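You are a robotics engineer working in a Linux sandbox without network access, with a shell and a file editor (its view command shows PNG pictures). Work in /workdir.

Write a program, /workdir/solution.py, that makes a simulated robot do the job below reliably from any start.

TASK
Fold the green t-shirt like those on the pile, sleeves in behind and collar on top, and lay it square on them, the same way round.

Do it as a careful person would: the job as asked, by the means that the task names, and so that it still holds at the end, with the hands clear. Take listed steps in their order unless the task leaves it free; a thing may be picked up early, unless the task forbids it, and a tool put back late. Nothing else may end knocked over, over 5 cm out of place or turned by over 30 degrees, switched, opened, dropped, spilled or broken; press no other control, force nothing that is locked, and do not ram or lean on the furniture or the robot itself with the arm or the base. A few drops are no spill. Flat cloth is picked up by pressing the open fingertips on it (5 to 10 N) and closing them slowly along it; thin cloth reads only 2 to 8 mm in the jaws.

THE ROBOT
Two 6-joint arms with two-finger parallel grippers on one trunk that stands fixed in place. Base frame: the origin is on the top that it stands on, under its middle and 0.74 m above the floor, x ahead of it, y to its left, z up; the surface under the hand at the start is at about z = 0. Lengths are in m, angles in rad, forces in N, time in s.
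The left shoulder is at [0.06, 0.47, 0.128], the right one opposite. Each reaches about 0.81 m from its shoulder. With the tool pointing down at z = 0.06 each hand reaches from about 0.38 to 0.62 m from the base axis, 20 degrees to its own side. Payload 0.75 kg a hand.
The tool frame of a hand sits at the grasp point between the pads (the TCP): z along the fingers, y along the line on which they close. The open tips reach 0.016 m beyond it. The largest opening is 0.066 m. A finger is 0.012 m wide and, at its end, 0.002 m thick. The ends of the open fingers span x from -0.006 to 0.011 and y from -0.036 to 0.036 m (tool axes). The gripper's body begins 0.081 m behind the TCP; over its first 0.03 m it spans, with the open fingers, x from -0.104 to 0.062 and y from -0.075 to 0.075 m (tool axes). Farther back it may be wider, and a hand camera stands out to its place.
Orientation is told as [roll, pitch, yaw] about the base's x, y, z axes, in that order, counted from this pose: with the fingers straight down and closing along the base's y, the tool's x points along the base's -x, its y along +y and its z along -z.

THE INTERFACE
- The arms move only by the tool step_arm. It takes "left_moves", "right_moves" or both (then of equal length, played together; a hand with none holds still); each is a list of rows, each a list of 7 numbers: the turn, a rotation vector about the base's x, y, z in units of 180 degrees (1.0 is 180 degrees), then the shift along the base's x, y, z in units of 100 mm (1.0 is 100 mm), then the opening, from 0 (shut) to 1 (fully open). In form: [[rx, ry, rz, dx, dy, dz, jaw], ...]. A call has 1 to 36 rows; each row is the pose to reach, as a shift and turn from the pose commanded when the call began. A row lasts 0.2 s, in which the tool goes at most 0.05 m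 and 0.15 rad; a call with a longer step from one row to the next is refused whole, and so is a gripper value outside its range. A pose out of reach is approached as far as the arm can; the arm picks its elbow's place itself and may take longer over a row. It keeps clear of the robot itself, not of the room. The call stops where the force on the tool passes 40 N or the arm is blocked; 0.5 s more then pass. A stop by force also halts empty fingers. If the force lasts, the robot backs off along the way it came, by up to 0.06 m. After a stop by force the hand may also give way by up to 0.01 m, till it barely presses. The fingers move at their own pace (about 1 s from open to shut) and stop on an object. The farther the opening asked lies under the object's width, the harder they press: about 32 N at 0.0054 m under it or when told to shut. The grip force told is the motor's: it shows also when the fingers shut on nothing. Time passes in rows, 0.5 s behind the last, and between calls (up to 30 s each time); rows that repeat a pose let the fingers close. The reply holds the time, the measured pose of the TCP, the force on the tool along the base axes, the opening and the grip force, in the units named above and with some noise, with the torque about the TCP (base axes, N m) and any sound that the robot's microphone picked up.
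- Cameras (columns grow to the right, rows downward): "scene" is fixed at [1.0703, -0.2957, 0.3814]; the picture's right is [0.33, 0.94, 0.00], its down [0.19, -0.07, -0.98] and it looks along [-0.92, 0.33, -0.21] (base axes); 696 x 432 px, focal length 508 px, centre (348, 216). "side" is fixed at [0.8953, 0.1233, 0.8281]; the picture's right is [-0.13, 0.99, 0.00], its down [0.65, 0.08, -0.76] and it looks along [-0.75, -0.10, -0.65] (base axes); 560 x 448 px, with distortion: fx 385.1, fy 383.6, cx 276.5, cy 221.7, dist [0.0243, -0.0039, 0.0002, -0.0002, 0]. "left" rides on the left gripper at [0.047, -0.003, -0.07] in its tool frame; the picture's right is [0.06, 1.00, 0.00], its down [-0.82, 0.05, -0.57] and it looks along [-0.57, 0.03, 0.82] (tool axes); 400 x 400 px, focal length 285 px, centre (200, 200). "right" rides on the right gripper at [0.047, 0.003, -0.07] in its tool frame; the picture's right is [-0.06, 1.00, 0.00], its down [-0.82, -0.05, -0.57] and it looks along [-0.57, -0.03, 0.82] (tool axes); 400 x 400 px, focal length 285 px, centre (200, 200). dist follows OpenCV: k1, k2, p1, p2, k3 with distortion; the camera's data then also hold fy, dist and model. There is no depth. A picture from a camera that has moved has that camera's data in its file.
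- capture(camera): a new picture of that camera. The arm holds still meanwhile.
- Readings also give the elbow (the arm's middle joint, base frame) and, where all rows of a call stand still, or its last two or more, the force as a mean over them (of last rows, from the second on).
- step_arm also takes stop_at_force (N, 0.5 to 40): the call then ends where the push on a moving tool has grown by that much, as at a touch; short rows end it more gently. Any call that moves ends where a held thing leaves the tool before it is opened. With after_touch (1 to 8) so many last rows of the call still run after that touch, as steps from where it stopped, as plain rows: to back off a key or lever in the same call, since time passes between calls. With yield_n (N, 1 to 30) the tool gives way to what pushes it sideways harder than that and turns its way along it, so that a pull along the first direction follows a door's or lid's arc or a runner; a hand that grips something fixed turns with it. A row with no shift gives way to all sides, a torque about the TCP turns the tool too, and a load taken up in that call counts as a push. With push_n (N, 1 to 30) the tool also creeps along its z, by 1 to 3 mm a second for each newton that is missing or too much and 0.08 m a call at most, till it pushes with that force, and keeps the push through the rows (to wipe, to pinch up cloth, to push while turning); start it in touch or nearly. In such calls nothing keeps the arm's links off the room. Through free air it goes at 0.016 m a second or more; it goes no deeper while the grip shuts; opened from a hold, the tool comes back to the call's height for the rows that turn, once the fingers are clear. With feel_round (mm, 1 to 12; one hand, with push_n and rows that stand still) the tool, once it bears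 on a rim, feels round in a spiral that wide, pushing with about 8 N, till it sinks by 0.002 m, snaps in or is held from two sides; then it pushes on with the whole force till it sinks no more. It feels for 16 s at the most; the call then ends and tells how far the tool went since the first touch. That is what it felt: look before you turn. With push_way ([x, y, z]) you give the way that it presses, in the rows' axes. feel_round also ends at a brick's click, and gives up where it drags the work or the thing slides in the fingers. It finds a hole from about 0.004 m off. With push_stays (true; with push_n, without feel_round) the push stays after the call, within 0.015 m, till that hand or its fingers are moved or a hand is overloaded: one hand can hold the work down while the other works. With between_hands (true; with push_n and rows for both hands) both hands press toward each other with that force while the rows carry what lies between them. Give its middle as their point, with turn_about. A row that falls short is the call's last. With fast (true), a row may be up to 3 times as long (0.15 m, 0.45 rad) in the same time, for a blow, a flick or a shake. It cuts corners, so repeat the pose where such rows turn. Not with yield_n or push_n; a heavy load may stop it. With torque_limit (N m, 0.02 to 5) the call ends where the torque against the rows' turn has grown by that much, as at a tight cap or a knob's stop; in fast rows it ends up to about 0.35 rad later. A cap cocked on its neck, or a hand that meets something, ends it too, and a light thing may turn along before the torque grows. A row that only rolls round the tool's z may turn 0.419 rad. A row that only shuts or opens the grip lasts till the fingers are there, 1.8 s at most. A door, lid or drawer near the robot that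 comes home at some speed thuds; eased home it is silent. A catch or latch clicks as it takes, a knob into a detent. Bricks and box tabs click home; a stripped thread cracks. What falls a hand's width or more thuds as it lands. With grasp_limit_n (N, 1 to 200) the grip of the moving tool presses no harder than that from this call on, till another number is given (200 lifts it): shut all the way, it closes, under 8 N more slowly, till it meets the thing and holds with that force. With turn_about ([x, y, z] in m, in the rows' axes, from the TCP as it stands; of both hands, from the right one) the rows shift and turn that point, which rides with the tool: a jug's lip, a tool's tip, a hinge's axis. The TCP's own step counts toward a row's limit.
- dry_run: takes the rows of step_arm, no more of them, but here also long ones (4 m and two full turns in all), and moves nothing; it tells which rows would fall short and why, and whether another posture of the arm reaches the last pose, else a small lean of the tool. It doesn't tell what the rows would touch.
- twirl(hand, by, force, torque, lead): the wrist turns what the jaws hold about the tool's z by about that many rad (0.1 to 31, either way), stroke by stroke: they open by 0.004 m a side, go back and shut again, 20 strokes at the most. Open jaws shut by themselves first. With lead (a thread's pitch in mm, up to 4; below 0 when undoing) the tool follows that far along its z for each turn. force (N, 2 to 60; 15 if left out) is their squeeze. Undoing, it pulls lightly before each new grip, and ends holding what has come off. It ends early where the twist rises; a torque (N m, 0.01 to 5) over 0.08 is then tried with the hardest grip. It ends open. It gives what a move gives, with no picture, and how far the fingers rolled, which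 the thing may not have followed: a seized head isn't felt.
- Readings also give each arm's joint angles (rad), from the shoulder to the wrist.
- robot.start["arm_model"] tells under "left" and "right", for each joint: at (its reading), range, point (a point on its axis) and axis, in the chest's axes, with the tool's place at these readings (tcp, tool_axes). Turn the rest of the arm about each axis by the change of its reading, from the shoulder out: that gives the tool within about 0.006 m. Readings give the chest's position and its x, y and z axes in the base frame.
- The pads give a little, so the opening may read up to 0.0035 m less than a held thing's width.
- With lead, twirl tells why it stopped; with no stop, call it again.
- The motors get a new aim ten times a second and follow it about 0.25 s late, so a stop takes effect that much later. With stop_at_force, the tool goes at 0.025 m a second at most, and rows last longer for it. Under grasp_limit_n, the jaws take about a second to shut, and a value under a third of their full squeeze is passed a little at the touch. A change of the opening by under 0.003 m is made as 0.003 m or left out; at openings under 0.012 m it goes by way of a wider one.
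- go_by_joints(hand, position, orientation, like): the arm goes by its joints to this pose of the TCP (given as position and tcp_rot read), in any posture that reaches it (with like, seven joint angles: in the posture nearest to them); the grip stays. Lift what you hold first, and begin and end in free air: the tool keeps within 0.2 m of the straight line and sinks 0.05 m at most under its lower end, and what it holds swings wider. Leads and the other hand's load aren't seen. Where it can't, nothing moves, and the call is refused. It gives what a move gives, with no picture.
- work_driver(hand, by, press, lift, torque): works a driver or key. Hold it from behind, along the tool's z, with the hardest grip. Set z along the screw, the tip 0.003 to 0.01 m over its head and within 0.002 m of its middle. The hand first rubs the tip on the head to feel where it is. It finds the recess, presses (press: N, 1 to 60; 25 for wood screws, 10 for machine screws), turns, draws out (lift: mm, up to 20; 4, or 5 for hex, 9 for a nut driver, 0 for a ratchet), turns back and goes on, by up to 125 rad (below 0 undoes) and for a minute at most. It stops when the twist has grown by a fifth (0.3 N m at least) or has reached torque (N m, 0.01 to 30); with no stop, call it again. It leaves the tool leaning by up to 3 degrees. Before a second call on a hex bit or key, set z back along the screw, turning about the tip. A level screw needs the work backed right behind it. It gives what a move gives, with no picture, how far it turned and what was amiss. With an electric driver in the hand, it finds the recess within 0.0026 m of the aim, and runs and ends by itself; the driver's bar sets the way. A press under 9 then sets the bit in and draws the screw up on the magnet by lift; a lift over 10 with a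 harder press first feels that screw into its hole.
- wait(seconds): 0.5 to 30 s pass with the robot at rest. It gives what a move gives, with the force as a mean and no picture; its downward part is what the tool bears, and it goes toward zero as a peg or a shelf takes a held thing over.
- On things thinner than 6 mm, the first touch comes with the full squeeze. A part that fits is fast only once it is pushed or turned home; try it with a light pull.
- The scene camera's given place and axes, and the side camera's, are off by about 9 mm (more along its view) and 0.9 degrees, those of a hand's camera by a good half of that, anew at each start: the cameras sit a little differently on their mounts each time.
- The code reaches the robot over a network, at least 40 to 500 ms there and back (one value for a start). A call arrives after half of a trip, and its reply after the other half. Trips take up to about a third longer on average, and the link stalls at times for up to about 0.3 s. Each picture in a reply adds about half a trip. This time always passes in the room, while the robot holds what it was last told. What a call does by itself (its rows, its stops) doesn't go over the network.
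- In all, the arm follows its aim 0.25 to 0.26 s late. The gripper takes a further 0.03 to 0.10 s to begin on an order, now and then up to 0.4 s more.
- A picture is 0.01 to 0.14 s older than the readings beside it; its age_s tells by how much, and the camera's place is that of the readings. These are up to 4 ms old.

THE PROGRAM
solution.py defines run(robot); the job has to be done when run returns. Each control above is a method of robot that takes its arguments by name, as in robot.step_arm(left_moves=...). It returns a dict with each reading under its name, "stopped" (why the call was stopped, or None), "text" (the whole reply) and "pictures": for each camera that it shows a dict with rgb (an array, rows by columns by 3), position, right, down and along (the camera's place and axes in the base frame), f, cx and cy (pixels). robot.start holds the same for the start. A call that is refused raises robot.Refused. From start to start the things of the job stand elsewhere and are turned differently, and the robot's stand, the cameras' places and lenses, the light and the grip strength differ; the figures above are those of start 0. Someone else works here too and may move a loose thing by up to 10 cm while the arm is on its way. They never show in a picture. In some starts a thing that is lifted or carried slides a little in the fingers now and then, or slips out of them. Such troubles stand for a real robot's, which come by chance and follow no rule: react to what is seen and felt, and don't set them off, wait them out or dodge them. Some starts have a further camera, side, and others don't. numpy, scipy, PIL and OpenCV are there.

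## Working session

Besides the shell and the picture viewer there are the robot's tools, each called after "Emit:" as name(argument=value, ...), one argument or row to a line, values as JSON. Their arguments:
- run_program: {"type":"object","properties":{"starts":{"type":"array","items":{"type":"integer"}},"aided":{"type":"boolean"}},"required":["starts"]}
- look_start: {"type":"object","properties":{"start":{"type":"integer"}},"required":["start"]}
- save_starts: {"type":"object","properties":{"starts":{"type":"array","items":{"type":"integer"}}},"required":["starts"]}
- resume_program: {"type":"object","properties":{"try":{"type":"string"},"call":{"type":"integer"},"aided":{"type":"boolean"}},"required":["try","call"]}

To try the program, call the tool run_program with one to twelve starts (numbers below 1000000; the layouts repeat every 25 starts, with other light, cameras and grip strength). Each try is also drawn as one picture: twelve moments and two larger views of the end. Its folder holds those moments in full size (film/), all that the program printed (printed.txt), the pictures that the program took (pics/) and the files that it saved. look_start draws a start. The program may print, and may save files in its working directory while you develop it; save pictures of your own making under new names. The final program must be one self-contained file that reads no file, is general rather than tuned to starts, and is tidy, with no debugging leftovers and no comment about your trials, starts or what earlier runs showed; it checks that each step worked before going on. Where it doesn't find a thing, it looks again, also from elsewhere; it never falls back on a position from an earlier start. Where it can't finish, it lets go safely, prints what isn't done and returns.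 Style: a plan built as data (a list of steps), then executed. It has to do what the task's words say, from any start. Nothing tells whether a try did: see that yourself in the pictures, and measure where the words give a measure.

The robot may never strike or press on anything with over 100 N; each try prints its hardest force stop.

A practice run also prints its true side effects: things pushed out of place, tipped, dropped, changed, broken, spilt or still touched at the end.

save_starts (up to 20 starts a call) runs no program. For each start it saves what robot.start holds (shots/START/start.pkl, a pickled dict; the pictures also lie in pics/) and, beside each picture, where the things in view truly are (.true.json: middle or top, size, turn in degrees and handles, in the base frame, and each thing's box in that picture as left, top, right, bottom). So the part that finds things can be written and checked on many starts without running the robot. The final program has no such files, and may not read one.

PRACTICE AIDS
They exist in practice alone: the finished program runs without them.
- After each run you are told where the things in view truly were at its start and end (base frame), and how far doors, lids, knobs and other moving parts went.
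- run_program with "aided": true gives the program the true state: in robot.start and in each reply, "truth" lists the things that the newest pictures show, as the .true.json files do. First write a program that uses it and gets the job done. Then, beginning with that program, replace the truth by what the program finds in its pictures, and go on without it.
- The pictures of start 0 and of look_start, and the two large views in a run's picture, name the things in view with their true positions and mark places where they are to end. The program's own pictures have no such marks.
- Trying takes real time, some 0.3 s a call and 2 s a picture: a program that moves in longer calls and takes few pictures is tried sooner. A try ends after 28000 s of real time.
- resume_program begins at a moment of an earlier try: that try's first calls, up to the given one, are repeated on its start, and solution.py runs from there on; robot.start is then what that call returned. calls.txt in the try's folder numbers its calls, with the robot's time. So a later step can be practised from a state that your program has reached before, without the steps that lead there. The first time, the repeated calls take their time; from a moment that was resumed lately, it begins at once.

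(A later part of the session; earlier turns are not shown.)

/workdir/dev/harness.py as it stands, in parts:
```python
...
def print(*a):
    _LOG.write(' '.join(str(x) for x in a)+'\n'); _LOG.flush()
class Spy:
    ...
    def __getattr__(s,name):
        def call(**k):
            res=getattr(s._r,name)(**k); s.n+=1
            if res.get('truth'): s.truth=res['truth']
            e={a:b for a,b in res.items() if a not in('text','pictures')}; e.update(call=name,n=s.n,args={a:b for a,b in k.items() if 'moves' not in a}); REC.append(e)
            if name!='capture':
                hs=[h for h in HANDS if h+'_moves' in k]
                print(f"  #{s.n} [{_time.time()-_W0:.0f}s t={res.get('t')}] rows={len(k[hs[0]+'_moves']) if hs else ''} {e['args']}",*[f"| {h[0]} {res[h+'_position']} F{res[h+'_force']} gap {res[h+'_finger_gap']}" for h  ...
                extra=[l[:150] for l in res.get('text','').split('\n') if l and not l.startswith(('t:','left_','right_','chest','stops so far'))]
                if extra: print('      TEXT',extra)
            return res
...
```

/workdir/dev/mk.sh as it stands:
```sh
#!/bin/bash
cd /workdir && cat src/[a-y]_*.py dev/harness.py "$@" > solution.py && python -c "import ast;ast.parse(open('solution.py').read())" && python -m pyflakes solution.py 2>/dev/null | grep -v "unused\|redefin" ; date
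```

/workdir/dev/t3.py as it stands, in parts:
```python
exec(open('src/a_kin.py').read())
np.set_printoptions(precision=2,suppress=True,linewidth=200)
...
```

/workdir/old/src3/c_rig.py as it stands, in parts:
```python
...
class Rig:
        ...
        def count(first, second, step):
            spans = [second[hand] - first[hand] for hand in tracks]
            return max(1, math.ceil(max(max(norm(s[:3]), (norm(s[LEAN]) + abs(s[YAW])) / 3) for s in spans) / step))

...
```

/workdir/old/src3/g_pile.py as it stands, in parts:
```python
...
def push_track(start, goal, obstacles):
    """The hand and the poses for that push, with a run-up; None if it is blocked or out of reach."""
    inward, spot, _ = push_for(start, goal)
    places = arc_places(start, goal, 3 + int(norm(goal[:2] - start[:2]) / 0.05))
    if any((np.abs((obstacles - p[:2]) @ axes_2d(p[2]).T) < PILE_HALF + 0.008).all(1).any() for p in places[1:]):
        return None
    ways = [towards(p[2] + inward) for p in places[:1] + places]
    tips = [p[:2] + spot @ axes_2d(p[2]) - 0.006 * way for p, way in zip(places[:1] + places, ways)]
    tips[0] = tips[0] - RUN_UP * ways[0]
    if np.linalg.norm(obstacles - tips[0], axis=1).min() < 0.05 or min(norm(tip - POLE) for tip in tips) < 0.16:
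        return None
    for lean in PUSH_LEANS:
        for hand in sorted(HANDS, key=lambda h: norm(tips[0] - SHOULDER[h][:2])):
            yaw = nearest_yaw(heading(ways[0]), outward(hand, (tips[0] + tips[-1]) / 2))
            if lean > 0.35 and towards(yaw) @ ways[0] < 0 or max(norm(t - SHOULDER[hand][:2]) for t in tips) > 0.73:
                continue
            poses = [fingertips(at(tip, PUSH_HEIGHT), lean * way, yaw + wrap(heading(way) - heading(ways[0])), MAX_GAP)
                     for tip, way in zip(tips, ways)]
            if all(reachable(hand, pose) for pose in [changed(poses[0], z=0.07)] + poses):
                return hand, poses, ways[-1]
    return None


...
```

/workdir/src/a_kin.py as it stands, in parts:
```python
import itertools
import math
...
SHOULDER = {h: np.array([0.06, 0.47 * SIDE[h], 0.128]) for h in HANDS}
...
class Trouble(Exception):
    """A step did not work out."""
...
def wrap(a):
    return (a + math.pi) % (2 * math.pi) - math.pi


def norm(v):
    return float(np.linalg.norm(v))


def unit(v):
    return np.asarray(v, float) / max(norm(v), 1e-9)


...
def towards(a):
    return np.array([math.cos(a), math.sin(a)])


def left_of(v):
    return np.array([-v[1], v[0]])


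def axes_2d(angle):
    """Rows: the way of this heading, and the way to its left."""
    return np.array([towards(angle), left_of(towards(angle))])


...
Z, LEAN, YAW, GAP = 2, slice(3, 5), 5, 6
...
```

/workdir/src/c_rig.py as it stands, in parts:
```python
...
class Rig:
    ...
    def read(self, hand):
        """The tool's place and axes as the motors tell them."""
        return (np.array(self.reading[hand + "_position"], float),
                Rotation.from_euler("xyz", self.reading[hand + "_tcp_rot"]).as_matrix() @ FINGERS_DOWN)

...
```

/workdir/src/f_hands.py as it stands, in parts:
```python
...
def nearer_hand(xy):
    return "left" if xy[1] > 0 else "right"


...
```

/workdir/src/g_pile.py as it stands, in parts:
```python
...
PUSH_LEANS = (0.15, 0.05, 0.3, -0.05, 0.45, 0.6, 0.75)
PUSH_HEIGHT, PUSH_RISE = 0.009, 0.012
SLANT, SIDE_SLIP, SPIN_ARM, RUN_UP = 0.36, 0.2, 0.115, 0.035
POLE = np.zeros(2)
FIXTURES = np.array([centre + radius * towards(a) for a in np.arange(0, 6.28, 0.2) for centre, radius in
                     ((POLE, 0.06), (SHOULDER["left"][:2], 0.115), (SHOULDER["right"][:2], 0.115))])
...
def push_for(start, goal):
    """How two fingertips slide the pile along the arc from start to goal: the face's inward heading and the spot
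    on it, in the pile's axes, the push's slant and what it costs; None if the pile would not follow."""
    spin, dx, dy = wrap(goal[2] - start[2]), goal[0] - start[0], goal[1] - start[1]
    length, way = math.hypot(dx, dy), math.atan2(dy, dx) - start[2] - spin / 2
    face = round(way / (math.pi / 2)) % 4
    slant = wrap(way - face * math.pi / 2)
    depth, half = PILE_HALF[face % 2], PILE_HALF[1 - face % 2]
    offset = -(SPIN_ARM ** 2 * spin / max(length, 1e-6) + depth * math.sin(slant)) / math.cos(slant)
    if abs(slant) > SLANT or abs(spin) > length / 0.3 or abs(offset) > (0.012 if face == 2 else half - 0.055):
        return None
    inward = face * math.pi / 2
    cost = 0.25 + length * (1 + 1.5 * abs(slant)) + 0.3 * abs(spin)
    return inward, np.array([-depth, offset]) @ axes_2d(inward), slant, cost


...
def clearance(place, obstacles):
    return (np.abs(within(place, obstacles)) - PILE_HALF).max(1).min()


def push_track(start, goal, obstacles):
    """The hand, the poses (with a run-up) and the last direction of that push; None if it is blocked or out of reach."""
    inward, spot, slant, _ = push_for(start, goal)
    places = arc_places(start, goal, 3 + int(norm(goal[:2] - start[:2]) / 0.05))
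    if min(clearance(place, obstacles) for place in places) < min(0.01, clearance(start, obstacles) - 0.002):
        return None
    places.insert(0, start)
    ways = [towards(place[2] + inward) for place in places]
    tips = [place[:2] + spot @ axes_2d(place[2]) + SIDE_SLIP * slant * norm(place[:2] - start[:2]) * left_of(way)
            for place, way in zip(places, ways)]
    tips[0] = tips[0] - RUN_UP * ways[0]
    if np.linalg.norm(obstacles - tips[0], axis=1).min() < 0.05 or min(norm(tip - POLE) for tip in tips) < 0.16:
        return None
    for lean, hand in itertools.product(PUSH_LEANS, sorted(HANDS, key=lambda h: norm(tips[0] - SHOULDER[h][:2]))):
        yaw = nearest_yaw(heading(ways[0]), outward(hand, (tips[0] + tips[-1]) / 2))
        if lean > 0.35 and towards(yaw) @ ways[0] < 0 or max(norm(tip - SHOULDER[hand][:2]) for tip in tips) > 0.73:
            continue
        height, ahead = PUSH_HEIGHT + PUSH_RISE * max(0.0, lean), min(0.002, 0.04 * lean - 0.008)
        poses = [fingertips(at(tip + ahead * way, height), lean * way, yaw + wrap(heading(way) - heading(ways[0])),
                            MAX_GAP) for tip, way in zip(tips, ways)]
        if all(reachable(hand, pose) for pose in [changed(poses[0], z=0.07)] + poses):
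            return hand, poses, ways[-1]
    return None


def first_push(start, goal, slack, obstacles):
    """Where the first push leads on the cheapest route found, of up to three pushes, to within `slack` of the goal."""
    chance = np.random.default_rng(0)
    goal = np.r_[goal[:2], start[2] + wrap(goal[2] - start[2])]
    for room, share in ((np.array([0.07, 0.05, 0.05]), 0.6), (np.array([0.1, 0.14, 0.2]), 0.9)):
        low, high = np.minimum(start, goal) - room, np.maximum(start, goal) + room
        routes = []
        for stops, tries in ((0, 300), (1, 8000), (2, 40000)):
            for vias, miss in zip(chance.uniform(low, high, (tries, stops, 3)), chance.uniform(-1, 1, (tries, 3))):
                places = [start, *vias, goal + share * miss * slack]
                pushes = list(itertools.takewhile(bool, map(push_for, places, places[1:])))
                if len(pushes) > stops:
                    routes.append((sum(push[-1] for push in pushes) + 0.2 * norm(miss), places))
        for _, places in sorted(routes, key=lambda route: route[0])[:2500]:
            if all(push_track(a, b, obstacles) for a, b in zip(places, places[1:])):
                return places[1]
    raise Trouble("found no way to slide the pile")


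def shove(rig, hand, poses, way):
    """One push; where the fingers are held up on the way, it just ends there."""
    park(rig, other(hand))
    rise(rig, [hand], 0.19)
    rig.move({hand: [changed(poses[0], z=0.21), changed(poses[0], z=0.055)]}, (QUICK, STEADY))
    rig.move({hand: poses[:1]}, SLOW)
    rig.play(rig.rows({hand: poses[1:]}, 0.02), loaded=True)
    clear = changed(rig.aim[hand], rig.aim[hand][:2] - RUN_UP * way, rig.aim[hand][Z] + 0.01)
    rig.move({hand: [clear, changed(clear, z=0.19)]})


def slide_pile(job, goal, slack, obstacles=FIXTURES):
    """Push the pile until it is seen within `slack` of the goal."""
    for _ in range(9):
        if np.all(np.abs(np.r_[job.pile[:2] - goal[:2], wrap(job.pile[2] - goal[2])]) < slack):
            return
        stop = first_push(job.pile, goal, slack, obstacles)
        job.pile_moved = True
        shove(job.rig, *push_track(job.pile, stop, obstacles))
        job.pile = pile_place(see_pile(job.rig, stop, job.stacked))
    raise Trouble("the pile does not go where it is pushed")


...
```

```bash
cd /workdir && ls runs | head -200 | tr '\n' ' '; echo; ls old old/src3; for f in dev/e4.py dev/e5.py dev/e6.py dev/lib.py dev/pics.py; do echo "--- $f"; cat $f | cut -c1-220 | head -70; done; for s in 6 31 54 50; do echo "== $s"; grep -E "^PUSH|^SEEN|TROUBLE|ARRIVED" runs/017_start$s/log.txt | cut -c1-160; done
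```

```text
003_start0 004_start0 004_start2 004_start5 004_start7 005_start0 005_start1 005_start11 005_start13 005_start15 005_start2 005_start22 005_start24 005_start4 005_start6 005_start7 005_start9 006_start0 006_start1 006_start11 006_start13 006_start2 006_start4 006_start7 006_start9 007_start0 007_start1 007_start11 007_start13 007_start15 007_start2 007_start22 007_start4 007_start5 007_start6 007_start7 007_start9 008_start0 008_start1 008_start11 008_start13 008_start15 008_start2 008_start22 008_start4 008_start5 008_start6 008_start7 008_start9 009_start1 010_start1 011_start1 012_start1 013_start1 014_start1 015_start1 016_start0 016_start13 016_start2 016_start25 016_start27 016_start31 016_start38 016_start4 016_start50 016_start57 016_start6 016_start65 017_start0 017_start2 017_start25 017_start29 017_start31 017_start38 017_start4 017_start50 017_start54 017_start56 017_start57 017_start6 
old:
common.py
f_hands.py
g_pile.py
src3

old/src3:
a_kin.py
b_cam.py
c_rig.py
d_setup.py
e_see.py
f_hands.py
g_pile.py
--- dev/e4.py
def tru(spy,rig):
    t=spy.shirt()
    if t: print('   TRUTH',t['own_corners'],t['neck'],t['lies_open'],t['top_z'])
def best_pinch(xy,closing,gap,hands=HANDS):
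    o=[(*pinch_pose(h,xy,closing,gap),h) for h in hands]
    c,p,h=min(o,key=lambda a:a[0]+0.3*norm(xy-SHOULDER[a[2]][:2])); print('pinch',h,xy,c); return h,p
def hoist_drag(rig,h,end=(0.42,0.28,0.2)):
    s=SIDE[h]; a=rig.aim[h]; yaw=a[YAW]
    rig.move({h:[changed(a,z=0.12),held(h,(0.24,0.06*s),0.4,yaw),held(h,(0.22,0.02*s),0.64,yaw),held(h,(0.22,0.02*s),0.64,yaw),held(h,(0.24,0.0),0.58,yaw),held(h,(0.33,0.1*s),0.4,yaw),held(h,(end[0],end[1]*s),end[2],yaw)
def run(robot):
    spy=Spy(robot); rig=Rig(spy); err=None
    try:
        views=tour(rig)
        err,n=calibrate(views); print(n,err); rig.set_error(err)
        f=survey(rig); tru(spy,rig)
        p,d=f.tip(lambda o:np.linalg.norm(o-f.centre,axis=1)-3*np.maximum(0,0.17-o[:,0]))
        h,pose=best_pinch(p+0.02*d,d,0.05)
        rig.move({other(h):[home(other(h))]},0.12)
        print(pinch(rig,{h:pose})); hoist_drag(rig,h,(0.42,0.25,0.12)); rig.look(h); tru(spy,rig)
        drop=rig.aim[h][:2]
        rig.move({h:[changed(rig.aim[h],gap=MAX_GAP)]})
        f=survey(rig); tru(spy,rig)
        p,d=f.tip(lambda o:np.linalg.norm(o-drop,axis=1))
        h,pose=best_pinch(p+0.02*d,d,0.05); o=other(h)
        rig.move({o:[home(o)]},0.12)
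        print(pinch(rig,{h:pose})); hoist_drag(rig,h,(0.42,0.3,0.25)); rig.look(h); tru(spy,rig)
        f=survey(rig,(o,)); tru(spy,rig); drop=rig.aim[h][:2]
        p,d=f.tip(lambda q:(q-drop)@unit(np.array([0.22,0])-drop))
        o,pose=best_pinch(p+0.02*d,d,0.05,(o,))
        print(pinch(rig,{o:pose}))
        yaw={k:math.pi/2+math.pi*round((rig.aim[k][YAW]+0.3*(outward(k,np.array([.3,0.25*SIDE[k]]))-rig.aim[k][YAW])-math.pi/2)/math.pi) for k in HANDS}
        def both(x,w,z): return {k:held(k,(x,SIDE[k]*w/2),z,yaw[k],0.5) for k in HANDS}
        b=both(0.45,0.42,0.45)
        rig.move({h:[rig.aim[h],b[h]],o:[changed(rig.aim[o],z=0.15),b[o]]})
        for k in HANDS: rig.look(k)
        tru(spy,rig)
        b=both(0.45,0.72,0.45)
        rig.move({k:[b[k]] for k in HANDS},0.01,stop_at_force=7)
        w=norm(rig.where('left')[:3]-rig.where('right')[:3]); print('width',w)
        spy.capture(camera='scene'); tru(spy,rig)
        w-=0.01
        P=[both(0.58,w,0.42),both(0.58,w,0.36),both(0.25,w,0.08),both(0.18,w,0.03)]
        rig.move({k:[b[k] for b in P] for k in HANDS})
        rig.move({k:[changed(rig.aim[k],gap=MAX_GAP)] for k in HANDS})
        f=survey(rig); tru(spy,rig)
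    finally: dump(error=err)
--- dev/e5.py
def tru(spy,rig):
    t=spy.shirt()
    if t: print('   TRUTH',t['own_corners'],t['neck'],t['lies_open'],t['top_z'])
def best_pinch(xy,closing,gap,hands=HANDS):
    o=[(*pinch_pose(h,xy,closing,gap),h) for h in hands]
    c,p,h=min(o,key=lambda a:a[0]+0.3*norm(xy-SHOULDER[a[2]][:2])); print('pinch',h,xy,c); return h,p
def hoist_drag(rig,h,zend):
    s=SIDE[h]; a=rig.aim[h]; yaw=a[YAW]
    S=np.array([0.19,-0.04*s]); E=np.array([0.54,0.22*s])
    top=upright(at(S,0.58),yaw); dip=upright(at(S,0.46),yaw)
    r=rig.move({h:[changed(a,z=0.15),top,dip,top,top,upright(at(S+0.4*(E-S),0.5),yaw),upright(at(E,zend),yaw)]},(STEADY,BRISK,QUICK,QUICK,STEADY,STEADY,STEADY))
    return unit(E-S)
def spread(rig,spy,y0,w0,wmax,away=False):
    a={h:rig.where(h) for h in HANDS}
    rot=wrap(math.pi/2-heading(a['left'][:2]-a['right'][:2]))
    yaw={}
    for h in HANDS:
        out=outward(h,np.array([0.35,0.25*SIDE[h]]))
        yaw[h]=float(np.clip(a[h][YAW]+rot,out-2.2,out+2.2))
    def both(x,w,z): return {h:upright((x,y0+SIDE[h]*w/2,z),yaw[h]) for h in HANDS}
    def go(P,pace,**k): return rig.move({h:[b[h] for b in P] for h in HANDS},pace,**k)
    go([{h:changed(rig.aim[h],z=max(rig.aim[h][Z],0.1)) for h in HANDS},both(0.38,w0,0.5)],(STEADY,BRISK))
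    w=w0; 
    def pull(): return (rig.reading['right_force'][1]-rig.reading['left_force'][1])/2
    print('pull',w,pull())
    while w<wmax:
        w+=0.025
        go([both(0.38,w,0.5)],STEADY,loaded=True); print('pull',w,pull(),norm(rig.where('left')[:3]-rig.where('right')[:3]),[rig.gap(h) for h in HANDS])
        if pull()>7.5: break
    w=norm(rig.where('left')[:3]-rig.where('right')[:3])-0.01
    spy.capture(camera='scene'); tru(spy,rig)
    go([both(0.38,w,0.5),both(0.5,w,0.52),both(0.38,w,0.42),both(0.5,w,0.52),both(0.38,w,0.42),both(0.62,w,0.48),both(0.62,w,0.48),both(0.62,w,0.48)],(QUICK,)*5+(BRISK,)*3,loaded=True)
    spy.capture(camera='scene'); tru(spy,rig)
    go([both(0.42,w,0.33),both(0.26,w,0.17),both(0.15,w,0.035)],STEADY,loaded=True)
    let_go(rig,HANDS)
    f=survey(rig); tru(spy,rig)
    return f,{h:np.array([0.15,y0+SIDE[h]*w/2]) for h in HANDS}
def run(robot):
    spy=Spy(robot); rig=Rig(spy); err=None
    try:
        views=tour(rig)
        err,n=calibrate(views); print(n,err); rig.set_error(err)
        pile=[t for t in spy.truth if 'folded' in t['name']]; print(pile)
        pc=pile[0]['centre'] if pile else (0,0)
        y0=0.03*np.sign(pc[1]) if pc[0]>0.5 else 0.0
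        f=survey(rig); tru(spy,rig)
        p,d=f.tip(lambda o:np.linalg.norm(o-f.centre,axis=1)-3*np.maximum(0,0.17-o[:,0]))
        h,pose=best_pinch(p+0.02*d,d,0.05)
        rig.move({other(h):[home(other(h))]},QUICK)
        print(pinch(rig,{h:pose})); u=hoist_drag(rig,h,0.16); tru(spy,rig)
        f=survey(rig,(other(h),)); tru(spy,rig)
        p,d=f.tip(lambda o:-o@u)
        let_go(rig,(h,))
        h2,pose=best_pinch(p+0.018*d,d,0.045)
        rig.move({other(h2):[changed(rig.aim[other(h2)],z=0.3),home(other(h2))]},QUICK)
        h=h2; o=other(h)
        print(pinch(rig,{h:pose})); u=hoist_drag(rig,h,0.2); tru(spy,rig)
        f=survey(rig,(o,)); tru(spy,rig)
        p,d=f.tip(lambda o:-o@u)
        o,pose=best_pinch(p+0.018*d,d,0.045,(o,))
        print(pinch(rig,{o:pose}))
        f,ends=spread(rig,spy,y0,0.42,0.56)
        p3,d3=f.tip(lambda o:o[:,0])
        h=min(HANDS,key=lambda h:norm(ends[h]-p3)); o=other(h)
        p,d=f.tip(lambda q:np.linalg.norm(q-p3,axis=1)+0.5*SIDE[o]*q[:,1])
        poses={h:best_pinch(p3+0.018*d3,d3,0.045,(h,))[1],o:best_pinch(p+0.018*d,d,0.045,(o,))[1]}
        print(pinch(rig,poses))
        f,ends=spread(rig,spy,y0,0.40,0.54)
    finally: dump(error=err)
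--- dev/e6.py
FLIP=True
def run(robot):
    global FLIP
    spy=Spy(robot); rig=Rig(spy); err=None
    FLIP=int(robot.start['right_position'][0]*1e4)%3>0
    try:
        views=tour(rig)
        err,n=calibrate(views); print(n,err); rig.set_error(err)
        pile=[t for v in VIEWS for t in (v['truth'] or []) if 'folded' in t['name']]
        pc=pile[0]['centre'] if pile else (0,0); print('pile',pc)
        y0=0.03*np.sign(pc[1]) if pc[0]>0.5 else 0.0
        f=unfold(rig,spy,y0)
        if f: fold(rig,spy,f)
    finally: dump(error=err)
--- dev/lib.py
import pickle,glob,sys,json,re,os
for f in sorted(glob.glob('/workdir/src/[a-y]_*.py')): exec(open(f).read())
sys.path.insert(0,'/workdir/dev'); from mont import mont
np.set_printoptions(precision=3,suppress=True,linewidth=220)
def mkview(d,err=None):
    v=View.__new__(View); v.hand=d['hand']; v.joints=d['joints']; v.rgb=d['rgb']; v.focal=d['focal']; v.centre=d['centre']; v.mount=d['mount']; v.mount_axes=d['mount_axes']; v.truth=d['truth']; v.n=d['n']
    v.clear=np.full(v.rgb.shape[:2],255,np.uint8)
    for o in FINGER_OUTLINES: cv2.fillPoly(v.clear,[np.int32(np.array(o)*v.clear.shape[::-1])],0)
    return v.correct(d['error'] if err is None else err[v.hand])
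def load(r): return pickle.load(open(f'{r}/log.pkl','rb'))
def runs(n): return sorted(glob.glob(f'/workdir/runs/{n:03d}_*'),key=lambda r:int(re.findall(r'start(\d+)',r)[0]))
def stno(r): return int(re.findall(r'start(\d+)',r)[0])
PILES={0:(0.307,0.483,91),1:(0.307,0.483,91),2:(0.293,-0.383,-89),3:(0.307,0.483,91),4:(0.407,0.483,91),5:(0.407,0.483,91),6:(0.559,0.407,46),7:(0.343,-0.433,-89),9:(0.559,0.407,46),11:(0.407,0.483,91),13:(0.549,-0.417,-
def rect(x,y,a,w=0.189,l=0.229):
    return np.array([[-w,-l],[w,-l],[w,l],[-w,l]])/2@rot_z(math.radians(a))[:2,:2].T+[x,y]
def ortho(V,G=None,z=0.005,truth=True,flip=True):
    G=G or Grid((0.0,-0.42),(0.76,0.42),0.0015)
    acc=np.zeros(G.shape+(3,)); w=np.zeros(G.shape)
    for v in V:
        c,s=G.warp(v,z); d=cv2.distanceTransform(np.uint8(s),cv2.DIST_L2,3).clip(0,60)**4
        d=d*np.where(c.max(-1)<25,0.01,1)
        acc+=c*d[...,None]; w+=d
    im=(acc/np.maximum(w,1e-9)[...,None]).astype(np.uint8)[...,::-1].copy()
    t=[x for x in (V[-1].truth or []) if 'green' in x['name']]
    if t and truth:
        for k,p in enumerate(t[0]['own_corners']+[t[0]['neck']]):
            cv2.circle(im,np.int32(G.pixels(p[:2])),4,[(255,0,0),(255,128,0),(0,0,255),(255,0,255),(0,255,255)][k],-1)
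    return im,G
def show(im): return cv2.rotate(im[::-1],cv2.ROTATE_90_COUNTERCLOCKWISE).copy()  # x up, y left
--- dev/pics.py
exec(open('/workdir/dev/lib.py').read())
r=sys.argv[1]; skip=int(sys.argv[2]); size=int(sys.argv[3]); crop=eval(sys.argv[4]) if len(sys.argv)>4 else None
fs=[f for f in sorted(glob.glob(f'/workdir/runs/{r}/pics/*.png')) if not os.path.basename(f).startswith('000')][skip:]
ims=[]
for f in fs:
    im=cv2.imread(f)
    if 'scene' in f and crop: im=im[crop[0]:crop[1],crop[2]:crop[3]]
    ims.append(im)
mont(ims,'/workdir/tmp/a.jpg',size,1600//size)
== 6
PUSH left lean 0.11 z 0.027 [0.609 0.534] [0.457 0.121] [0.8, -0.5, -2.7]
SEEN [ 0.515  0.022 -3.015] miss [0.028 0.001 0.124]
PUSH right lean 0.45 z 0.029 [ 0.542 -0.11 ] [ 0.512 -0.034] [-6.1, -4.5, -1.4]
SEEN [ 0.505  0.053 -3.059] miss [ 0.007 -0.012  0.015]
PUSH left lean 0.15 z 0.027 [0.547 0.191] [0.54  0.115] [-4.9, 3.9, -1.4]
SEEN [ 0.502  0.015 -3.054] miss [0.008 0.    0.056]
ARRIVED out
PUSH right lean 0.74 z 0.030 [ 0.524 -0.122] [0.456 0.094] [0.0, 0.3, -2.1]
SEEN [0.494 0.146 3.144] miss [ 0.035 -0.052  0.051]
PUSH right lean 0.75 z 0.030 [0.496 0.008] [0.473 0.089] [-5.8, -6.7, -3.3]
SEEN [0.493 0.179 3.038] miss [ 0.011 -0.014 -0.017]
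PUSH left lean -0.04 z 0.025 [0.458 0.043] [0.462 0.343] [0.1, 0.5, -1.0]
SEEN [0.57  0.381 2.264] miss [ 0.018 -0.02  -0.15 ]
PUSH left lean -0.05 z 0.025 [0.642 0.512] [0.573 0.457] [-7.8, -0.1, -1.7]
SEEN [0.542 0.343 2.336] miss [ 0.    -0.001 -0.065]
PUSH left lean -0.05 z 0.025 [0.636 0.446] [0.582 0.408] [-6.5, 1.1, -2.4]
SEEN [0.524 0.32  2.45 ] miss [ 0.006 -0.005  0.062]
PUSH left lean 0.15 z 0.027 [0.463 0.198] [0.507 0.309] [0.8, -0.9, -2.9]
SEEN [0.558 0.389 2.359] miss [ 0.005 -0.011 -0.067]
ARRIVED home
PUSH left lean 0.04 z 0.026 [0.62 0.52] [0.455 0.123] [-1.0, 0.8, -2.1]
SEEN [0.479 0.019 3.182] miss [-0.009 -0.003  0.037]
ARRIVED out
PUSH right lean 0.75 z 0.030 [ 0.483 -0.12 ] [0.472 0.083] [0.2, -0.4, -0.9]
SEEN [0.475 0.062 3.121] miss [ 0.002 -0.124 -0.034]
PUSH right lean 0.60 z 0.029 [ 0.469 -0.074] [0.461 0.061] [-4.8, -4.0, -2.1]
SEEN [0.484 0.148 3.01 ] miss [ 0.009 -0.014 -0.043]
PUSH right lean 0.75 z 0.030 [0.475 0.01 ] [0.468 0.116] [-0.9, 0.6, -2.7]
SEEN [0.481 0.148 2.989] miss [ 0.    -0.07   0.031]
PUSH right lean 0.75 z 0.030 [0.47 0.01] [0.465 0.116] [-4.3, -5.5, -1.3]
SEEN [0.488 0.203 2.893] miss [ 0.01  -0.015 -0.047]
PUSH left lean 0.13 z 0.027 [0.441 0.077] [0.471 0.342] [0.4, -1.2, -1.4]
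SEEN [0.561 0.393 2.338] miss [ 0.008 -0.009 -0.076]
ARRIVED home
== 31
PUSH left lean 0.11 z 0.026 [0.61  0.533] [0.457 0.121] [0.1, -0.1, -1.6]
SEEN [0.511 0.018 3.115] miss [ 0.023 -0.004 -0.03 ]
PUSH right lean 0.45 z 0.026 [ 0.545 -0.117] [ 0.53  -0.037] [-3.8, -3.9, -1.5]
SEEN [0.512 0.039 3.132] miss [ 0.016 -0.024  0.001]
PUSH right lean 0.45 z 0.026 [ 0.52  -0.096] [ 0.513 -0.015] [-2.7, -3.7, -2.0]
SEEN [0.51  0.08  3.142] miss [ 0.003 -0.004  0.02 ]
PUSH left lean 0.15 z 0.026 [0.539 0.214] [0.515 0.122] [-6.3, 3.9, -2.1]
SEEN [ 0.504  0.024 -3.039] miss [0.013 0.002 0.089]
PUSH right lean 0.30 z 0.026 [ 0.52  -0.107] [ 0.499 -0.03 ] [-3.5, -3.5, -1.3]
SEEN [0.501 0.06  3.145] miss [ 0.008 -0.007 -0.051]
PUSH left lean 0.15 z 0.026 [0.524 0.194] [0.51  0.122] [-6.7, 5.0, -2.1]
SEEN [ 0.5    0.025 -3.063] miss [0.009 0.003 0.065]
ARRIVED out
PUSH right lean 0.75 z 0.025 [ 0.522 -0.112] [0.472 0.067] [-1.1, -1.4, -2.1]
SEEN [0.498 0.12  3.138] miss [ 0.032 -0.051 -0.007]
PUSH right lean 0.71 z 0.025 [ 0.487 -0.018] [0.433 0.144] [-0.8, -2.4, -2.0]
SEEN [0.509 0.201 2.764] miss [ 0.025 -0.035 -0.037]
PUSH left lean 0.05 z 0.025 [0.467 0.071] [0.483 0.329] [1.2, -0.6, -1.2]
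SEEN [0.568 0.387 2.298] miss [ 0.015 -0.014 -0.117]
ARRIVED home
PUSH left lean -0.03 z 0.025 [0.639 0.517] [0.452 0.125] [-3.5, 2.5, -2.0]
SEEN [ 0.507  0.025 -3.079] miss [0.019 0.003 0.059]
PUSH right lean 0.45 z 0.026 [ 0.53  -0.109] [ 0.51  -0.032] [-6.2, -4.8, -1.5]
SEEN [0.505 0.056 3.109] miss [ 0.011 -0.012 -0.066]
PUSH left lean 0.15 z 0.026 [0.528 0.189] [0.505 0.116] [-5.5, 3.1, -1.5]
SEEN [ 0.501  0.02  -3.06 ] miss [0.01  0.003 0.067]
ARRIVED out
PUSH right lean 0.74 z 0.025 [ 0.523 -0.117] [0.456 0.096] [-1.5, -0.6, -3.1]
SEEN [0.499 0.055 3.089] miss [ 0.041 -0.144  0.001]
PUSH right lean 0.60 z 0.026 [ 0.507 -0.082] [0.478 0.069] [-0.2, 0.1, 1.3]
SEEN [0.503 0.155 2.946] miss [ 0.022 -0.016 -0.071]
PUSH right lean 0.75 z 0.025 [0.502 0.014] [0.504 0.078] [-6.2, -4.9, -1.3]
SEEN [0.505 0.168 2.936] miss [ 0.005 -0.016 -0.006]
PUSH left lean -0.05 z 0.025 [0.452 0.037] [0.469 0.132] [-6.2, 4.9, -2.6]
SEEN [0.532 0.216 2.754] miss [ 0.009 -0.007 -0.094]
PUSH left lean 0.05 z 0.025 [0.62  0.328] [0.587 0.273] [-6.9, 1.2, -2.3]
SEEN [0.519 0.194 2.778] miss [ 0.005 -0.001  0.04 ]
PUSH left lean -0.05 z 0.025 [0.474 0.063] [0.493 0.174] [-5.6, 3.8, -2.6]
SEEN [0.539 0.262 2.618] miss [ 0.004 -0.006 -0.088]
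PUSH left lean 0.15 z 0.026 [0.615 0.373] [0.566 0.315] [-6.9, 1.2, -2.2]
SEEN [0.521 0.232 2.735] miss [0.009 0.    0.082]
PUSH left lean 0.14 z 0.026 [0.478 0.105] [0.49  0.326] [0.8, -0.3, -2.0]
SEEN [0.563 0.394 2.384] miss [ 0.009 -0.007 -0.059]
ARRIVED home
== 54
PUSH left lean 0.15 z 0.029 [0.402 0.612] [0.485 0.171] [0.5, 0.2, -0.8]
SEEN [ 0.484  0.074 -3.097] miss [-0.004  0.002  0.041]
ARRIVED out
PUSH right lean 0.75 z 0.035 [ 0.513 -0.063] [0.448 0.106] [-4.5, -5.3, -1.2]
SEEN [0.469 0.198 2.999] miss [ 0.031 -0.012 -0.104]
PUSH left lean -0.05 z 0.027 [0.467 0.058] [0.462 0.364] [0.4, -0.6, -1.5]
SEEN [0.468 0.47  2.987] miss [ 0.01   0.002 -0.096]
PUSH left lean 0.05 z 0.028 [0.626 0.469] [0.541 0.494] [-5.8, -0.1, -2.3]
SEEN [0.414 0.483 3.041] miss [-0.005  0.006 -0.048]
ARRIVED home
PUSH left lean 0.15 z 0.029 [0.402 0.618] [0.481 0.171] [0.8, -0.7, -2.2]
SEEN [0.441 0.072 3.056] miss [-0.047  0.    -0.089]
PUSH left lean 0.15 z 0.029 [0.287 0.075] [0.373 0.056] [0.5, -0.5, -1.0]
SEEN [0.495 0.067 3.122] miss [ 0.004  0.001 -0.006]
ARRIVED out
PUSH right lean 0.75 z 0.035 [ 0.528 -0.072] [0.472 0.095] [0.6, 0.3, -1.3]
SEEN [0.481 0.189 3.008] miss [ 0.031 -0.01  -0.114]
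PUSH left lean -0.05 z 0.027 [0.467 0.051] [0.48  0.136] [-4.4, 3.8, -1.2]
SEEN [0.497 0.237 2.933] miss [ 0.01  -0.003 -0.092]
PUSH left lean -0.05 z 0.027 [0.498 0.095] [0.484 0.369] [0.5, -0.2, -0.8]
SEEN [0.486 0.472 2.982] miss [ 0.012 -0.001 -0.072]
PUSH left lean -0.05 z 0.027 [0.646 0.469] [0.542 0.495] [0.3, -0.1, -0.9]
SEEN [0.418 0.486 3.03 ] miss [ 0.     0.007 -0.061]
ARRIVED home
== 50
PUSH left lean 0.15 z 0.029 [0.268 0.618] [0.475 0.161] [1.0, -1.2, -2.4]
SEEN [0.343 0.108 2.413] miss [-0.142  0.046 -0.783]
PUSH left lean 0.15 z 0.029 [0.233 0.026] [0.463 0.15 ] [-3.3, 3.6, -2.2]
SEEN [0.508 0.24  2.486] miss [-0.021  0.016 -0.038]
PUSH left lean 0.12 z 0.029 [0.555 0.373] [0.408 0.165] [0.2, 0.1, -2.0]
SEEN [0.448 0.062 3.143] miss [ 0.002 -0.002  0.058]
PUSH left lean 0.15 z 0.029 [0.294 0.062] [0.369 0.062] [-0.1, 0.6, -1.4]
SEEN [0.491 0.062 3.14 ] miss [ 0.004  0.    -0.005]
ARRIVED out
PUSH right lean 0.75 z 0.035 [ 0.511 -0.076] [0.477 0.088] [-3.7, -2.3, -0.6]
SEEN [0.49  0.182 3.058] miss [ 0.026 -0.01  -0.075]
PUSH left lean -0.05 z 0.027 [0.453 0.046] [0.469 0.156] [-5.4, 5.1, -2.3]
SEEN [0.515 0.244 2.911] miss [ 0.006 -0.011 -0.073]
PUSH left lean 0.05 z 0.028 [0.499 0.108] [0.546 0.236] [-6.2, 3.3, -2.0]
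SEEN [0.539 0.33  2.994] miss [ 0.002 -0.008 -0.079]
PUSH left lean -0.05 z 0.027 [0.565 0.186] [0.531 0.404] [0.3, -0.2, -2.4]
SEEN [0.501 0.499 3.169] miss [ 0.012 -0.006 -0.039]
PUSH left lean 0.15 z 0.029 [0.539 0.634] [0.529 0.55 ] [-1.4, 0.7, -2.5]
SEEN [0.493 0.449 3.163] miss [ 0.005 -0.004  0.047]
PUSH left lean 0.15 z 0.029 [0.521 0.316] [0.508 0.377] [0.9, -0.5, -1.8]
SEEN [0.489 0.474 3.089] miss [ 0.005 -0.002 -0.059]
PUSH left lean -0.05 z 0.027 [0.647 0.465] [0.432 0.48 ] [0.4, 0.0, -2.2]
SEEN [0.309 0.488 3.099] miss [ 0.001  0.005 -0.011]
ARRIVED home
PUSH left lean 0.15 z 0.029 [0.283 0.624] [0.434 0.166] [1.1, 0.8, -1.8]
SEEN [0.325 0.092 2.545] miss [-0.109  0.024 -0.561]
TROUBLE found no way to slide the pile
```

View /workdir/start0/pics/000_side.png

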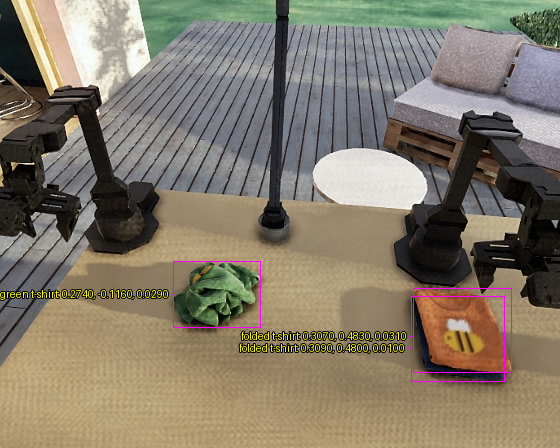

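```bash
cd /workdir && cp src/g_pile.py old/g_pile2.py && python - <<'EOF'
import re
p='src/g_pile.py'; s=open(p).read()
s=s.replace("PUSH_HEIGHT, PUSH_RISE = 0.009, 0.012\nSLANT, SIDE_SLIP, SPIN_ARM, RUN_UP = 0.36, 0.2, 0.115, 0.035",
"PUSH_LENGTHS, PUSH_BENDS = (0.03, 0.06, 0.1, 0.15, 0.22, 0.3, 0.4), (0.0, -0.8, 0.8, -1.8, 1.8, -2.8, 2.8)\nPUSH_HEIGHT, PUSH_RISE, SLANT, SPIN_ARM, RUN_UP = 0.01, 0.017, 0.12, 0.112, 0.035")
s=s.replace("""    the spot
""","""    the spot
""")
s=s.replace("""    on it, in the pile's axes, the push's slant and what it costs; None if the pile would not follow.\"\"\"""","""    on it, in the pile's axes, and what the push costs; None if the pile would not follow.\"\"\"""")
s=s.replace("    return inward, np.array([-depth, offset]) @ axes_2d(inward), slant, cost","    return inward, np.array([-depth, offset]) @ axes_2d(inward), cost")
s=s.replace("inward, spot, slant, _ = push_for(start, goal)","inward, spot, _ = push_for(start, goal)")
s=s.replace("""    tips = [place[:2] + spot @ axes_2d(place[2]) + SIDE_SLIP * slant * norm(place[:2] - start[:2]) * left_of(way)
            for place, way in zip(places, ways)]
""","""    tips = [place[:2] + spot @ axes_2d(place[2]) for place in places]
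""")
a=s.index("def first_push"); b=s.index("def shove")
s=s[:a]+'''def offset_of(place, goal):
    return np.abs(np.r_[place[:2] - goal[:2], wrap(place[2] - goal[2])])


def first_push(start, goal, slack, obstacles):
    """Where the first push leads on the cheapest route found to well within `slack` of the goal."""
    ends = [goal + 0.55 * slack * corner for corner in itertools.product((0, -1, 1), repeat=3)]
    queue, visited, order = [(0.0, 0, 0.0, [start])], set(), itertools.count(1)
    while queue and len(visited) < 1500:
        _, _, cost, route = heapq.heappop(queue)
        place = route[-1]
        cell, arrived = tuple(np.round(place / (0.012, 0.012, 0.08))), np.all(offset_of(place, goal) < 0.6 * slack)
        if cell in visited and not arrived or len(route) > 1 and not push_track(*route[-2:], obstacles):
            continue
        if arrived:
            return route[1]
        visited.add(cell)
        squares = [np.r_[place[:2] + length * towards(place[2] + (face * math.pi + bend * length) / 2),
                         place[2] + bend * length]
                   for face, length, bend in itertools.product(range(4), PUSH_LENGTHS, PUSH_BENDS)]
        for number, stop in enumerate(ends + squares):
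            push, left = push_for(place, stop), offset_of(stop, goal)
            if push:
                to_come = 2 * norm(left[:2]) + 0.4 * left[2] + 0.3 * (number >= len(ends))
                heapq.heappush(queue, (cost + push[-1] + to_come, next(order), cost + push[-1], route + [stop]))
    raise Trouble("found no way to slide the pile")


'''+s[b:]
s=s.replace("        if np.all(np.abs(np.r_[job.pile[:2] - goal[:2], wrap(job.pile[2] - goal[2])]) < slack):","        if np.all(offset_of(job.pile, goal) < slack):")
s=s.replace("for _ in range(9):\n        if np.all(offset_of","for _ in range(12):\n        if np.all(offset_of")
open(p,'w').write(s)
p='src/a_kin.py'; s=open(p).read(); s=s.replace("import itertools","import heapq\nimport itertools",1); open(p,'w').write(s)
p='dev/harness.py'; s=open(p).read(); s=s.replace("'chest','stops so far')","'chest','stops so far','left joints','right joints')"); open(p,'w').write(s)
EOF
cat > dev/t11.py <<'EOF'
exec(open('/workdir/dev/lib.py').read())
import time
def ring(x0,x1,y0,y1): return np.array([(x,y) for x in np.linspace(x0,x1,12) for y in np.linspace(y0,y1,12)])
F2=np.vstack([FIXTURES,ring(0.14,0.365,-0.1,0.1)]); F1=np.vstack([FIXTURES,ring(0.385,0.61,-0.1,0.1)])
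rng=np.random.default_rng(int(sys.argv[1])); noise=float(sys.argv[2])
for name,home_,goal,obs in (('A1',(0.307,0.483,3.16),(0.515,0.0,3.14),F2),('A2',(0.407,0.483,3.16),(0.515,0.0,3.14),F2),('C',(0.559,0.407,2.37),(0.515,0.0,3.14),F2),('B1',(0.293,-0.383,0.02),(0.235,0.02,0),F1),('B2',(0.343,-0.433,0.02),(0.235,-0.0,0),F1),('D',(0.549,-0.417,0.8),(0.235,-0.02,0),F1)):
  g2=np.array(home_)
  while clearance(g2,FIXTURES)<0.016: g2[:2]+=0.002*unit(g2[:2]-SHOULDER[nearer_hand(g2)][:2])
  for a,b,slack,o in ((home_,goal,np.array([0.022,0.022,0.11]),obs),(goal,g2,np.array([0.02,0.02,0.2]),FIXTURES)):
    p=np.array(a); b=np.array(b); print(name,a,'->',b)
    for k in range(9):
        if (offset_of(p,b)<slack).all(): break
        t0=time.time()
        try: q=first_push(p,b,slack,o)
        except Trouble as e: print('   FAIL',p,time.time()-t0); break
        hand,poses,way=push_track(p,q,o)
        pf=push_for(p,q); print('   ',hand,q,'face',round(pf[0],2),pf[1],'lean',round(poses[0][LEAN]@towards(p[2]+pf[0]),2),round(time.time()-t0,1)); p=q+noise*rng.normal(size=3)*[0.03,0.02,0.2]*(0.1+norm(q[:2]-p[:2]))
EOF
python dev/t11.py 0 0
```

```text
A1 (0.307, 0.483, 3.16) -> [0.515 0.    3.14 ]
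    left [0.311 0.263 3.16 ] face 1.57 [-0.    -0.095] lean 0.15 0.5
    left [0.531 0.267 3.16 ] face 3.14 [ 0.115 -0.   ] lean 0.15 0.1
    left [0.515 0.    3.14 ] face 1.57 [-0.007 -0.095] lean 0.15 0.0
A1 (0.515, 0.0, 3.14) -> [0.307 0.483 3.16 ]
   FAIL [0.515 0.    3.14 ] 26.445907831192017
A2 (0.407, 0.483, 3.16) -> [0.515 0.    3.14 ]
    left [0.43  0.335 3.43 ] face 1.57 [ 0.023 -0.095] lean 0.15 0.1
    left [0.515 0.    3.201] face 1.57 [-0.001 -0.095] lean 0.15 0.0
A2 (0.515, 0.0, 3.14) -> [0.407 0.483 3.16 ]
    left [ 0.529 -0.099  3.42 ] face 1.57 [ 0.035 -0.095] lean 0.3 14.7
    right [0.468 0.112 3.42 ] face 4.71 [0.    0.095] lean 0.75 0.4
    right [0.45  0.211 3.24 ] face 4.71 [0.023 0.095] lean 0.75 0.1
    left [0.407 0.483 3.16 ] face 4.71 [-0.006  0.095] lean 0.05 0.0
C (0.559, 0.407, 2.37) -> [0.515 0.    3.14 ]
    left [0.461 0.21  2.986] face 1.57 [ 0.035 -0.095] lean -0.05 0.4
    left [0.52  0.202 3.034] face 3.14 [0.115 0.01 ] lean 0.15 0.0
    left [0.515 0.    3.14 ] face 1.57 [ 0.009 -0.095] lean 0.15 0.0
C (0.515, 0.0, 3.14) -> [0.559 0.407 2.37 ]
    right [0.511 0.1   3.22 ] face 4.71 [-0.01   0.095] lean 0.75 0.8
    right [0.512 0.2   3.04 ] face 4.71 [0.023 0.095] lean 0.75 0.0
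    left [0.57  0.396 2.48 ] face 4.71 [0.025 0.095] lean -0.05 0.0
B1 (0.293, -0.383, 0.02) -> [0.235 0.02  0.   ]
    right [0.247 0.008 0.   ] face 1.57 [ 0.009 -0.095] lean 0.15 0.0
B1 (0.235, 0.02, 0) -> [ 0.304 -0.379  0.02 ]
    left [ 0.271 -0.278  0.24 ] face 4.71 [-0.01   0.095] lean 0.45 0.0
    right [ 0.293 -0.379  0.13 ] face 4.71 [0.01  0.095] lean 0.15 0.0
B2 (0.343, -0.433, 0.02) -> [ 0.235 -0.     0.   ]
    right [ 0.295 -0.218  0.416] face 1.57 [ 0.023 -0.095] lean 0.15 0.1
    right [0.235 0.    0.061] face 1.57 [-0.017 -0.095] lean 0.15 0.0
B2 (0.235, -0.0, 0) -> [ 0.343 -0.433  0.02 ]
    left [ 0.244 -0.1    0.18 ] face 4.71 [-0.023  0.095] lean 0.15 0.1
    right [ 0.332 -0.433  0.13 ] face 4.71 [-0.008  0.095] lean 0.15 0.0
D (0.549, -0.417, 0.8) -> [ 0.235 -0.02   0.   ]
    right [ 0.528 -0.396  0.776] face 1.57 [-0.01  -0.095] lean -0.05 0.8
    right [ 0.36  -0.253  0.952] face 1.57 [ 0.01  -0.095] lean 0.05 0.1
    right [ 0.223 -0.02   0.061] face 1.57 [-0.039 -0.095] lean 0.15 0.0
D (0.235, -0.02, 0) -> [ 0.549 -0.417  0.8  ]
    left [ 0.302 -0.23   0.616] face 4.71 [-0.035  0.095] lean 0.45 0.0
    right [ 0.538 -0.428  0.91 ] face 4.71 [-0.022  0.095] lean 0.15 0.0
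```

```bash
cd /workdir && python - <<'EOF'
p='src/g_pile.py'; s=open(p).read()
s=s.replace("PUSH_LENGTHS, PUSH_BENDS = (0.03, 0.06, 0.1, 0.15, 0.22, 0.3, 0.4), (0.0, -0.8, 0.8, -1.8, 1.8, -2.8, 2.8)",
"PUSH_LENGTHS = (0.03, 0.06, 0.1, 0.14, 0.17, 0.2, 0.23, 0.28, 0.34, 0.42)\nPUSH_BENDS = (0.0, -0.8, 0.8, -1.8, 1.8, -2.8, 2.8)")
s=s.replace("(0.012, 0.012, 0.08)","(0.02, 0.02, 0.12)").replace("len(visited) < 1500","len(visited) < 2500")
s=s.replace("to_come = 2 * norm(left[:2]) + 0.4 * left[2]","to_come = 2.5 * norm(left[:2]) + 0.4 * left[2]")
open(p,'w').write(s)
EOF
sed -i 's/0\.515,0\.0,3\.14/0.497,0.0,3.14/g; s/ring(0.14,0.365/ring(0.13,0.352/' dev/t11.py; python dev/t11.py 0 0; python dev/t11.py 1 1 | awk '/->/{if(n)print name,n,t,f; name=$0;n=0;t=0;f=""} /face/{n++; t+=$NF} /FAIL/{f=$0} END{print name,n,t,f}'
```

```text
A1 (0.307, 0.483, 3.16) -> [0.497 0.    3.14 ]
    left [0.311 0.253 3.16 ] face 1.57 [-0.    -0.095] lean 0.15 0.4
    left [0.481 0.256 3.16 ] face 3.14 [ 0.115 -0.   ] lean 0.15 0.1
    left [0.497 0.    3.14 ] face 1.57 [ 0.004 -0.095] lean 0.15 0.0
A1 (0.497, 0.0, 3.14) -> [0.307 0.483 3.16 ]
    right [0.492 0.06  3.308] face 4.71 [-0.035  0.095] lean 0.75 8.0
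    right [0.482 0.119 3.308] face 4.71 [0.    0.095] lean 0.75 1.0
    right [0.474 0.219 3.128] face 4.71 [0.023 0.095] lean 0.75 0.1
    left [0.478 0.449 3.128] face 4.71 [0.    0.095] lean 0.05 0.0
    left [0.307 0.472 3.05 ] face 0.0 [-0.115  0.015] lean -0.05 0.0
A2 (0.407, 0.483, 3.16) -> [0.497 0.    3.14 ]
    left [0.482 0.213 3.664] face 1.57 [ 0.023 -0.095] lean 0.15 0.3
    left [0.509 0.012 3.079] face 1.57 [-0.045 -0.095] lean 0.3 0.0
A2 (0.497, 0.0, 3.14) -> [0.407 0.483 3.16 ]
    right [0.492 0.06  3.308] face 4.71 [-0.035  0.095] lean 0.75 5.1
    right [0.482 0.119 3.308] face 4.71 [0.    0.095] lean 0.75 0.7
    right [0.474 0.219 3.128] face 4.71 [0.023 0.095] lean 0.75 0.1
    left [0.478 0.499 3.128] face 4.71 [0.    0.095] lean 0.05 0.0
    left [0.407 0.494 3.16 ] face 0.0 [-0.115 -0.013] lean -0.05 0.0
C (0.559, 0.407, 2.37) -> [0.497 0.    3.14 ]
    left [0.459 0.2   3.014] face 1.57 [ 0.035 -0.095] lean -0.05 0.1
    left [0.489 0.196 3.038] face 3.14 [0.115 0.01 ] lean 0.15 0.0
    left [0.497 0.    3.14 ] face 1.57 [ 0.015 -0.095] lean 0.15 0.0
C (0.497, 0.0, 3.14) -> [0.559 0.407 2.37 ]
    right [0.497 0.14  3.14 ] face 4.71 [0.    0.095] lean 0.6 1.4
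    right [0.502 0.2   2.972] face 4.71 [0.035 0.095] lean 0.75 0.1
    left [0.57  0.396 2.48 ] face 4.71 [0.022 0.095] lean 0.05 0.0
B1 (0.293, -0.383, 0.02) -> [0.235 0.02  0.   ]
    right [0.247 0.008 0.   ] face 1.57 [ 0.009 -0.095] lean 0.15 0.0
B1 (0.235, 0.02, 0) -> [ 0.304 -0.379  0.02 ]
    left [ 0.266 -0.258  0.224] face 4.71 [-0.01   0.095] lean 0.45 0.1
    right [ 0.293 -0.379  0.13 ] face 4.71 [0.005 0.095] lean 0.15 0.0
B2 (0.343, -0.433, 0.02) -> [ 0.235 -0.     0.   ]
    right [ 0.268 -0.163  0.524] face 1.57 [ 0.023 -0.095] lean 0.15 0.1
    right [0.235 0.    0.   ] face 1.57 [-0.046 -0.095] lean 0.15 0.0
B2 (0.235, -0.0, 0) -> [ 0.343 -0.433  0.02 ]
    left [ 0.305 -0.271  0.504] face 4.71 [-0.023  0.095] lean 0.6 0.2
    right [ 0.343 -0.433  0.02 ] face 4.71 [0.039 0.094] lean 0.15 0.0
D (0.549, -0.417, 0.8) -> [ 0.235 -0.02   0.   ]
    right [ 0.417 -0.267  0.64 ] face 1.57 [-0.01  -0.095] lean -0.05 0.7
    right [ 0.368 -0.301  0.592] face 3.14 [ 0.115 -0.01 ] lean 0.05 0.1
    right [ 0.273 -0.16   0.592] face 1.57 [-0.    -0.095] lean 0.15 0.0
    right [ 0.223 -0.008  0.061] face 1.57 [-0.042 -0.095] lean 0.15 0.0
D (0.235, -0.02, 0) -> [ 0.549 -0.417  0.8  ]
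    left [ 0.308 -0.238  0.644] face 4.71 [-0.035  0.095] lean 0.45 0.0
    right [ 0.538 -0.428  0.91 ] face 4.71 [-0.021  0.095] lean 0.15 0.0
A1 (0.307, 0.483, 3.16) -> [0.497 0.    3.14 ] 3 0.5 
A1 (0.497, 0.0, 3.14) -> [0.307 0.483 3.16 ] 4 10.6 
A2 (0.407, 0.483, 3.16) -> [0.497 0.    3.14 ] 3 0.4 
A2 (0.497, 0.0, 3.14) -> [0.407 0.483 3.16 ] 9 80.1 
C (0.559, 0.407, 2.37) -> [0.497 0.    3.14 ] 3 0.2 
C (0.497, 0.0, 3.14) -> [0.559 0.407 2.37 ] 3 1.6 
B1 (0.293, -0.383, 0.02) -> [0.235 0.02  0.   ] 3 0 
B1 (0.235, 0.02, 0) -> [ 0.304 -0.379  0.02 ] 2 0.1 
B2 (0.343, -0.433, 0.02) -> [ 0.235 -0.     0.   ] 4 0.2 
B2 (0.235, -0.0, 0) -> [ 0.343 -0.433  0.02 ] 2 0.3 
D (0.549, -0.417, 0.8) -> [ 0.235 -0.02   0.   ] 3 0.8 
D (0.235, -0.02, 0) -> [ 0.549 -0.417  0.8  ] 3 0 
```

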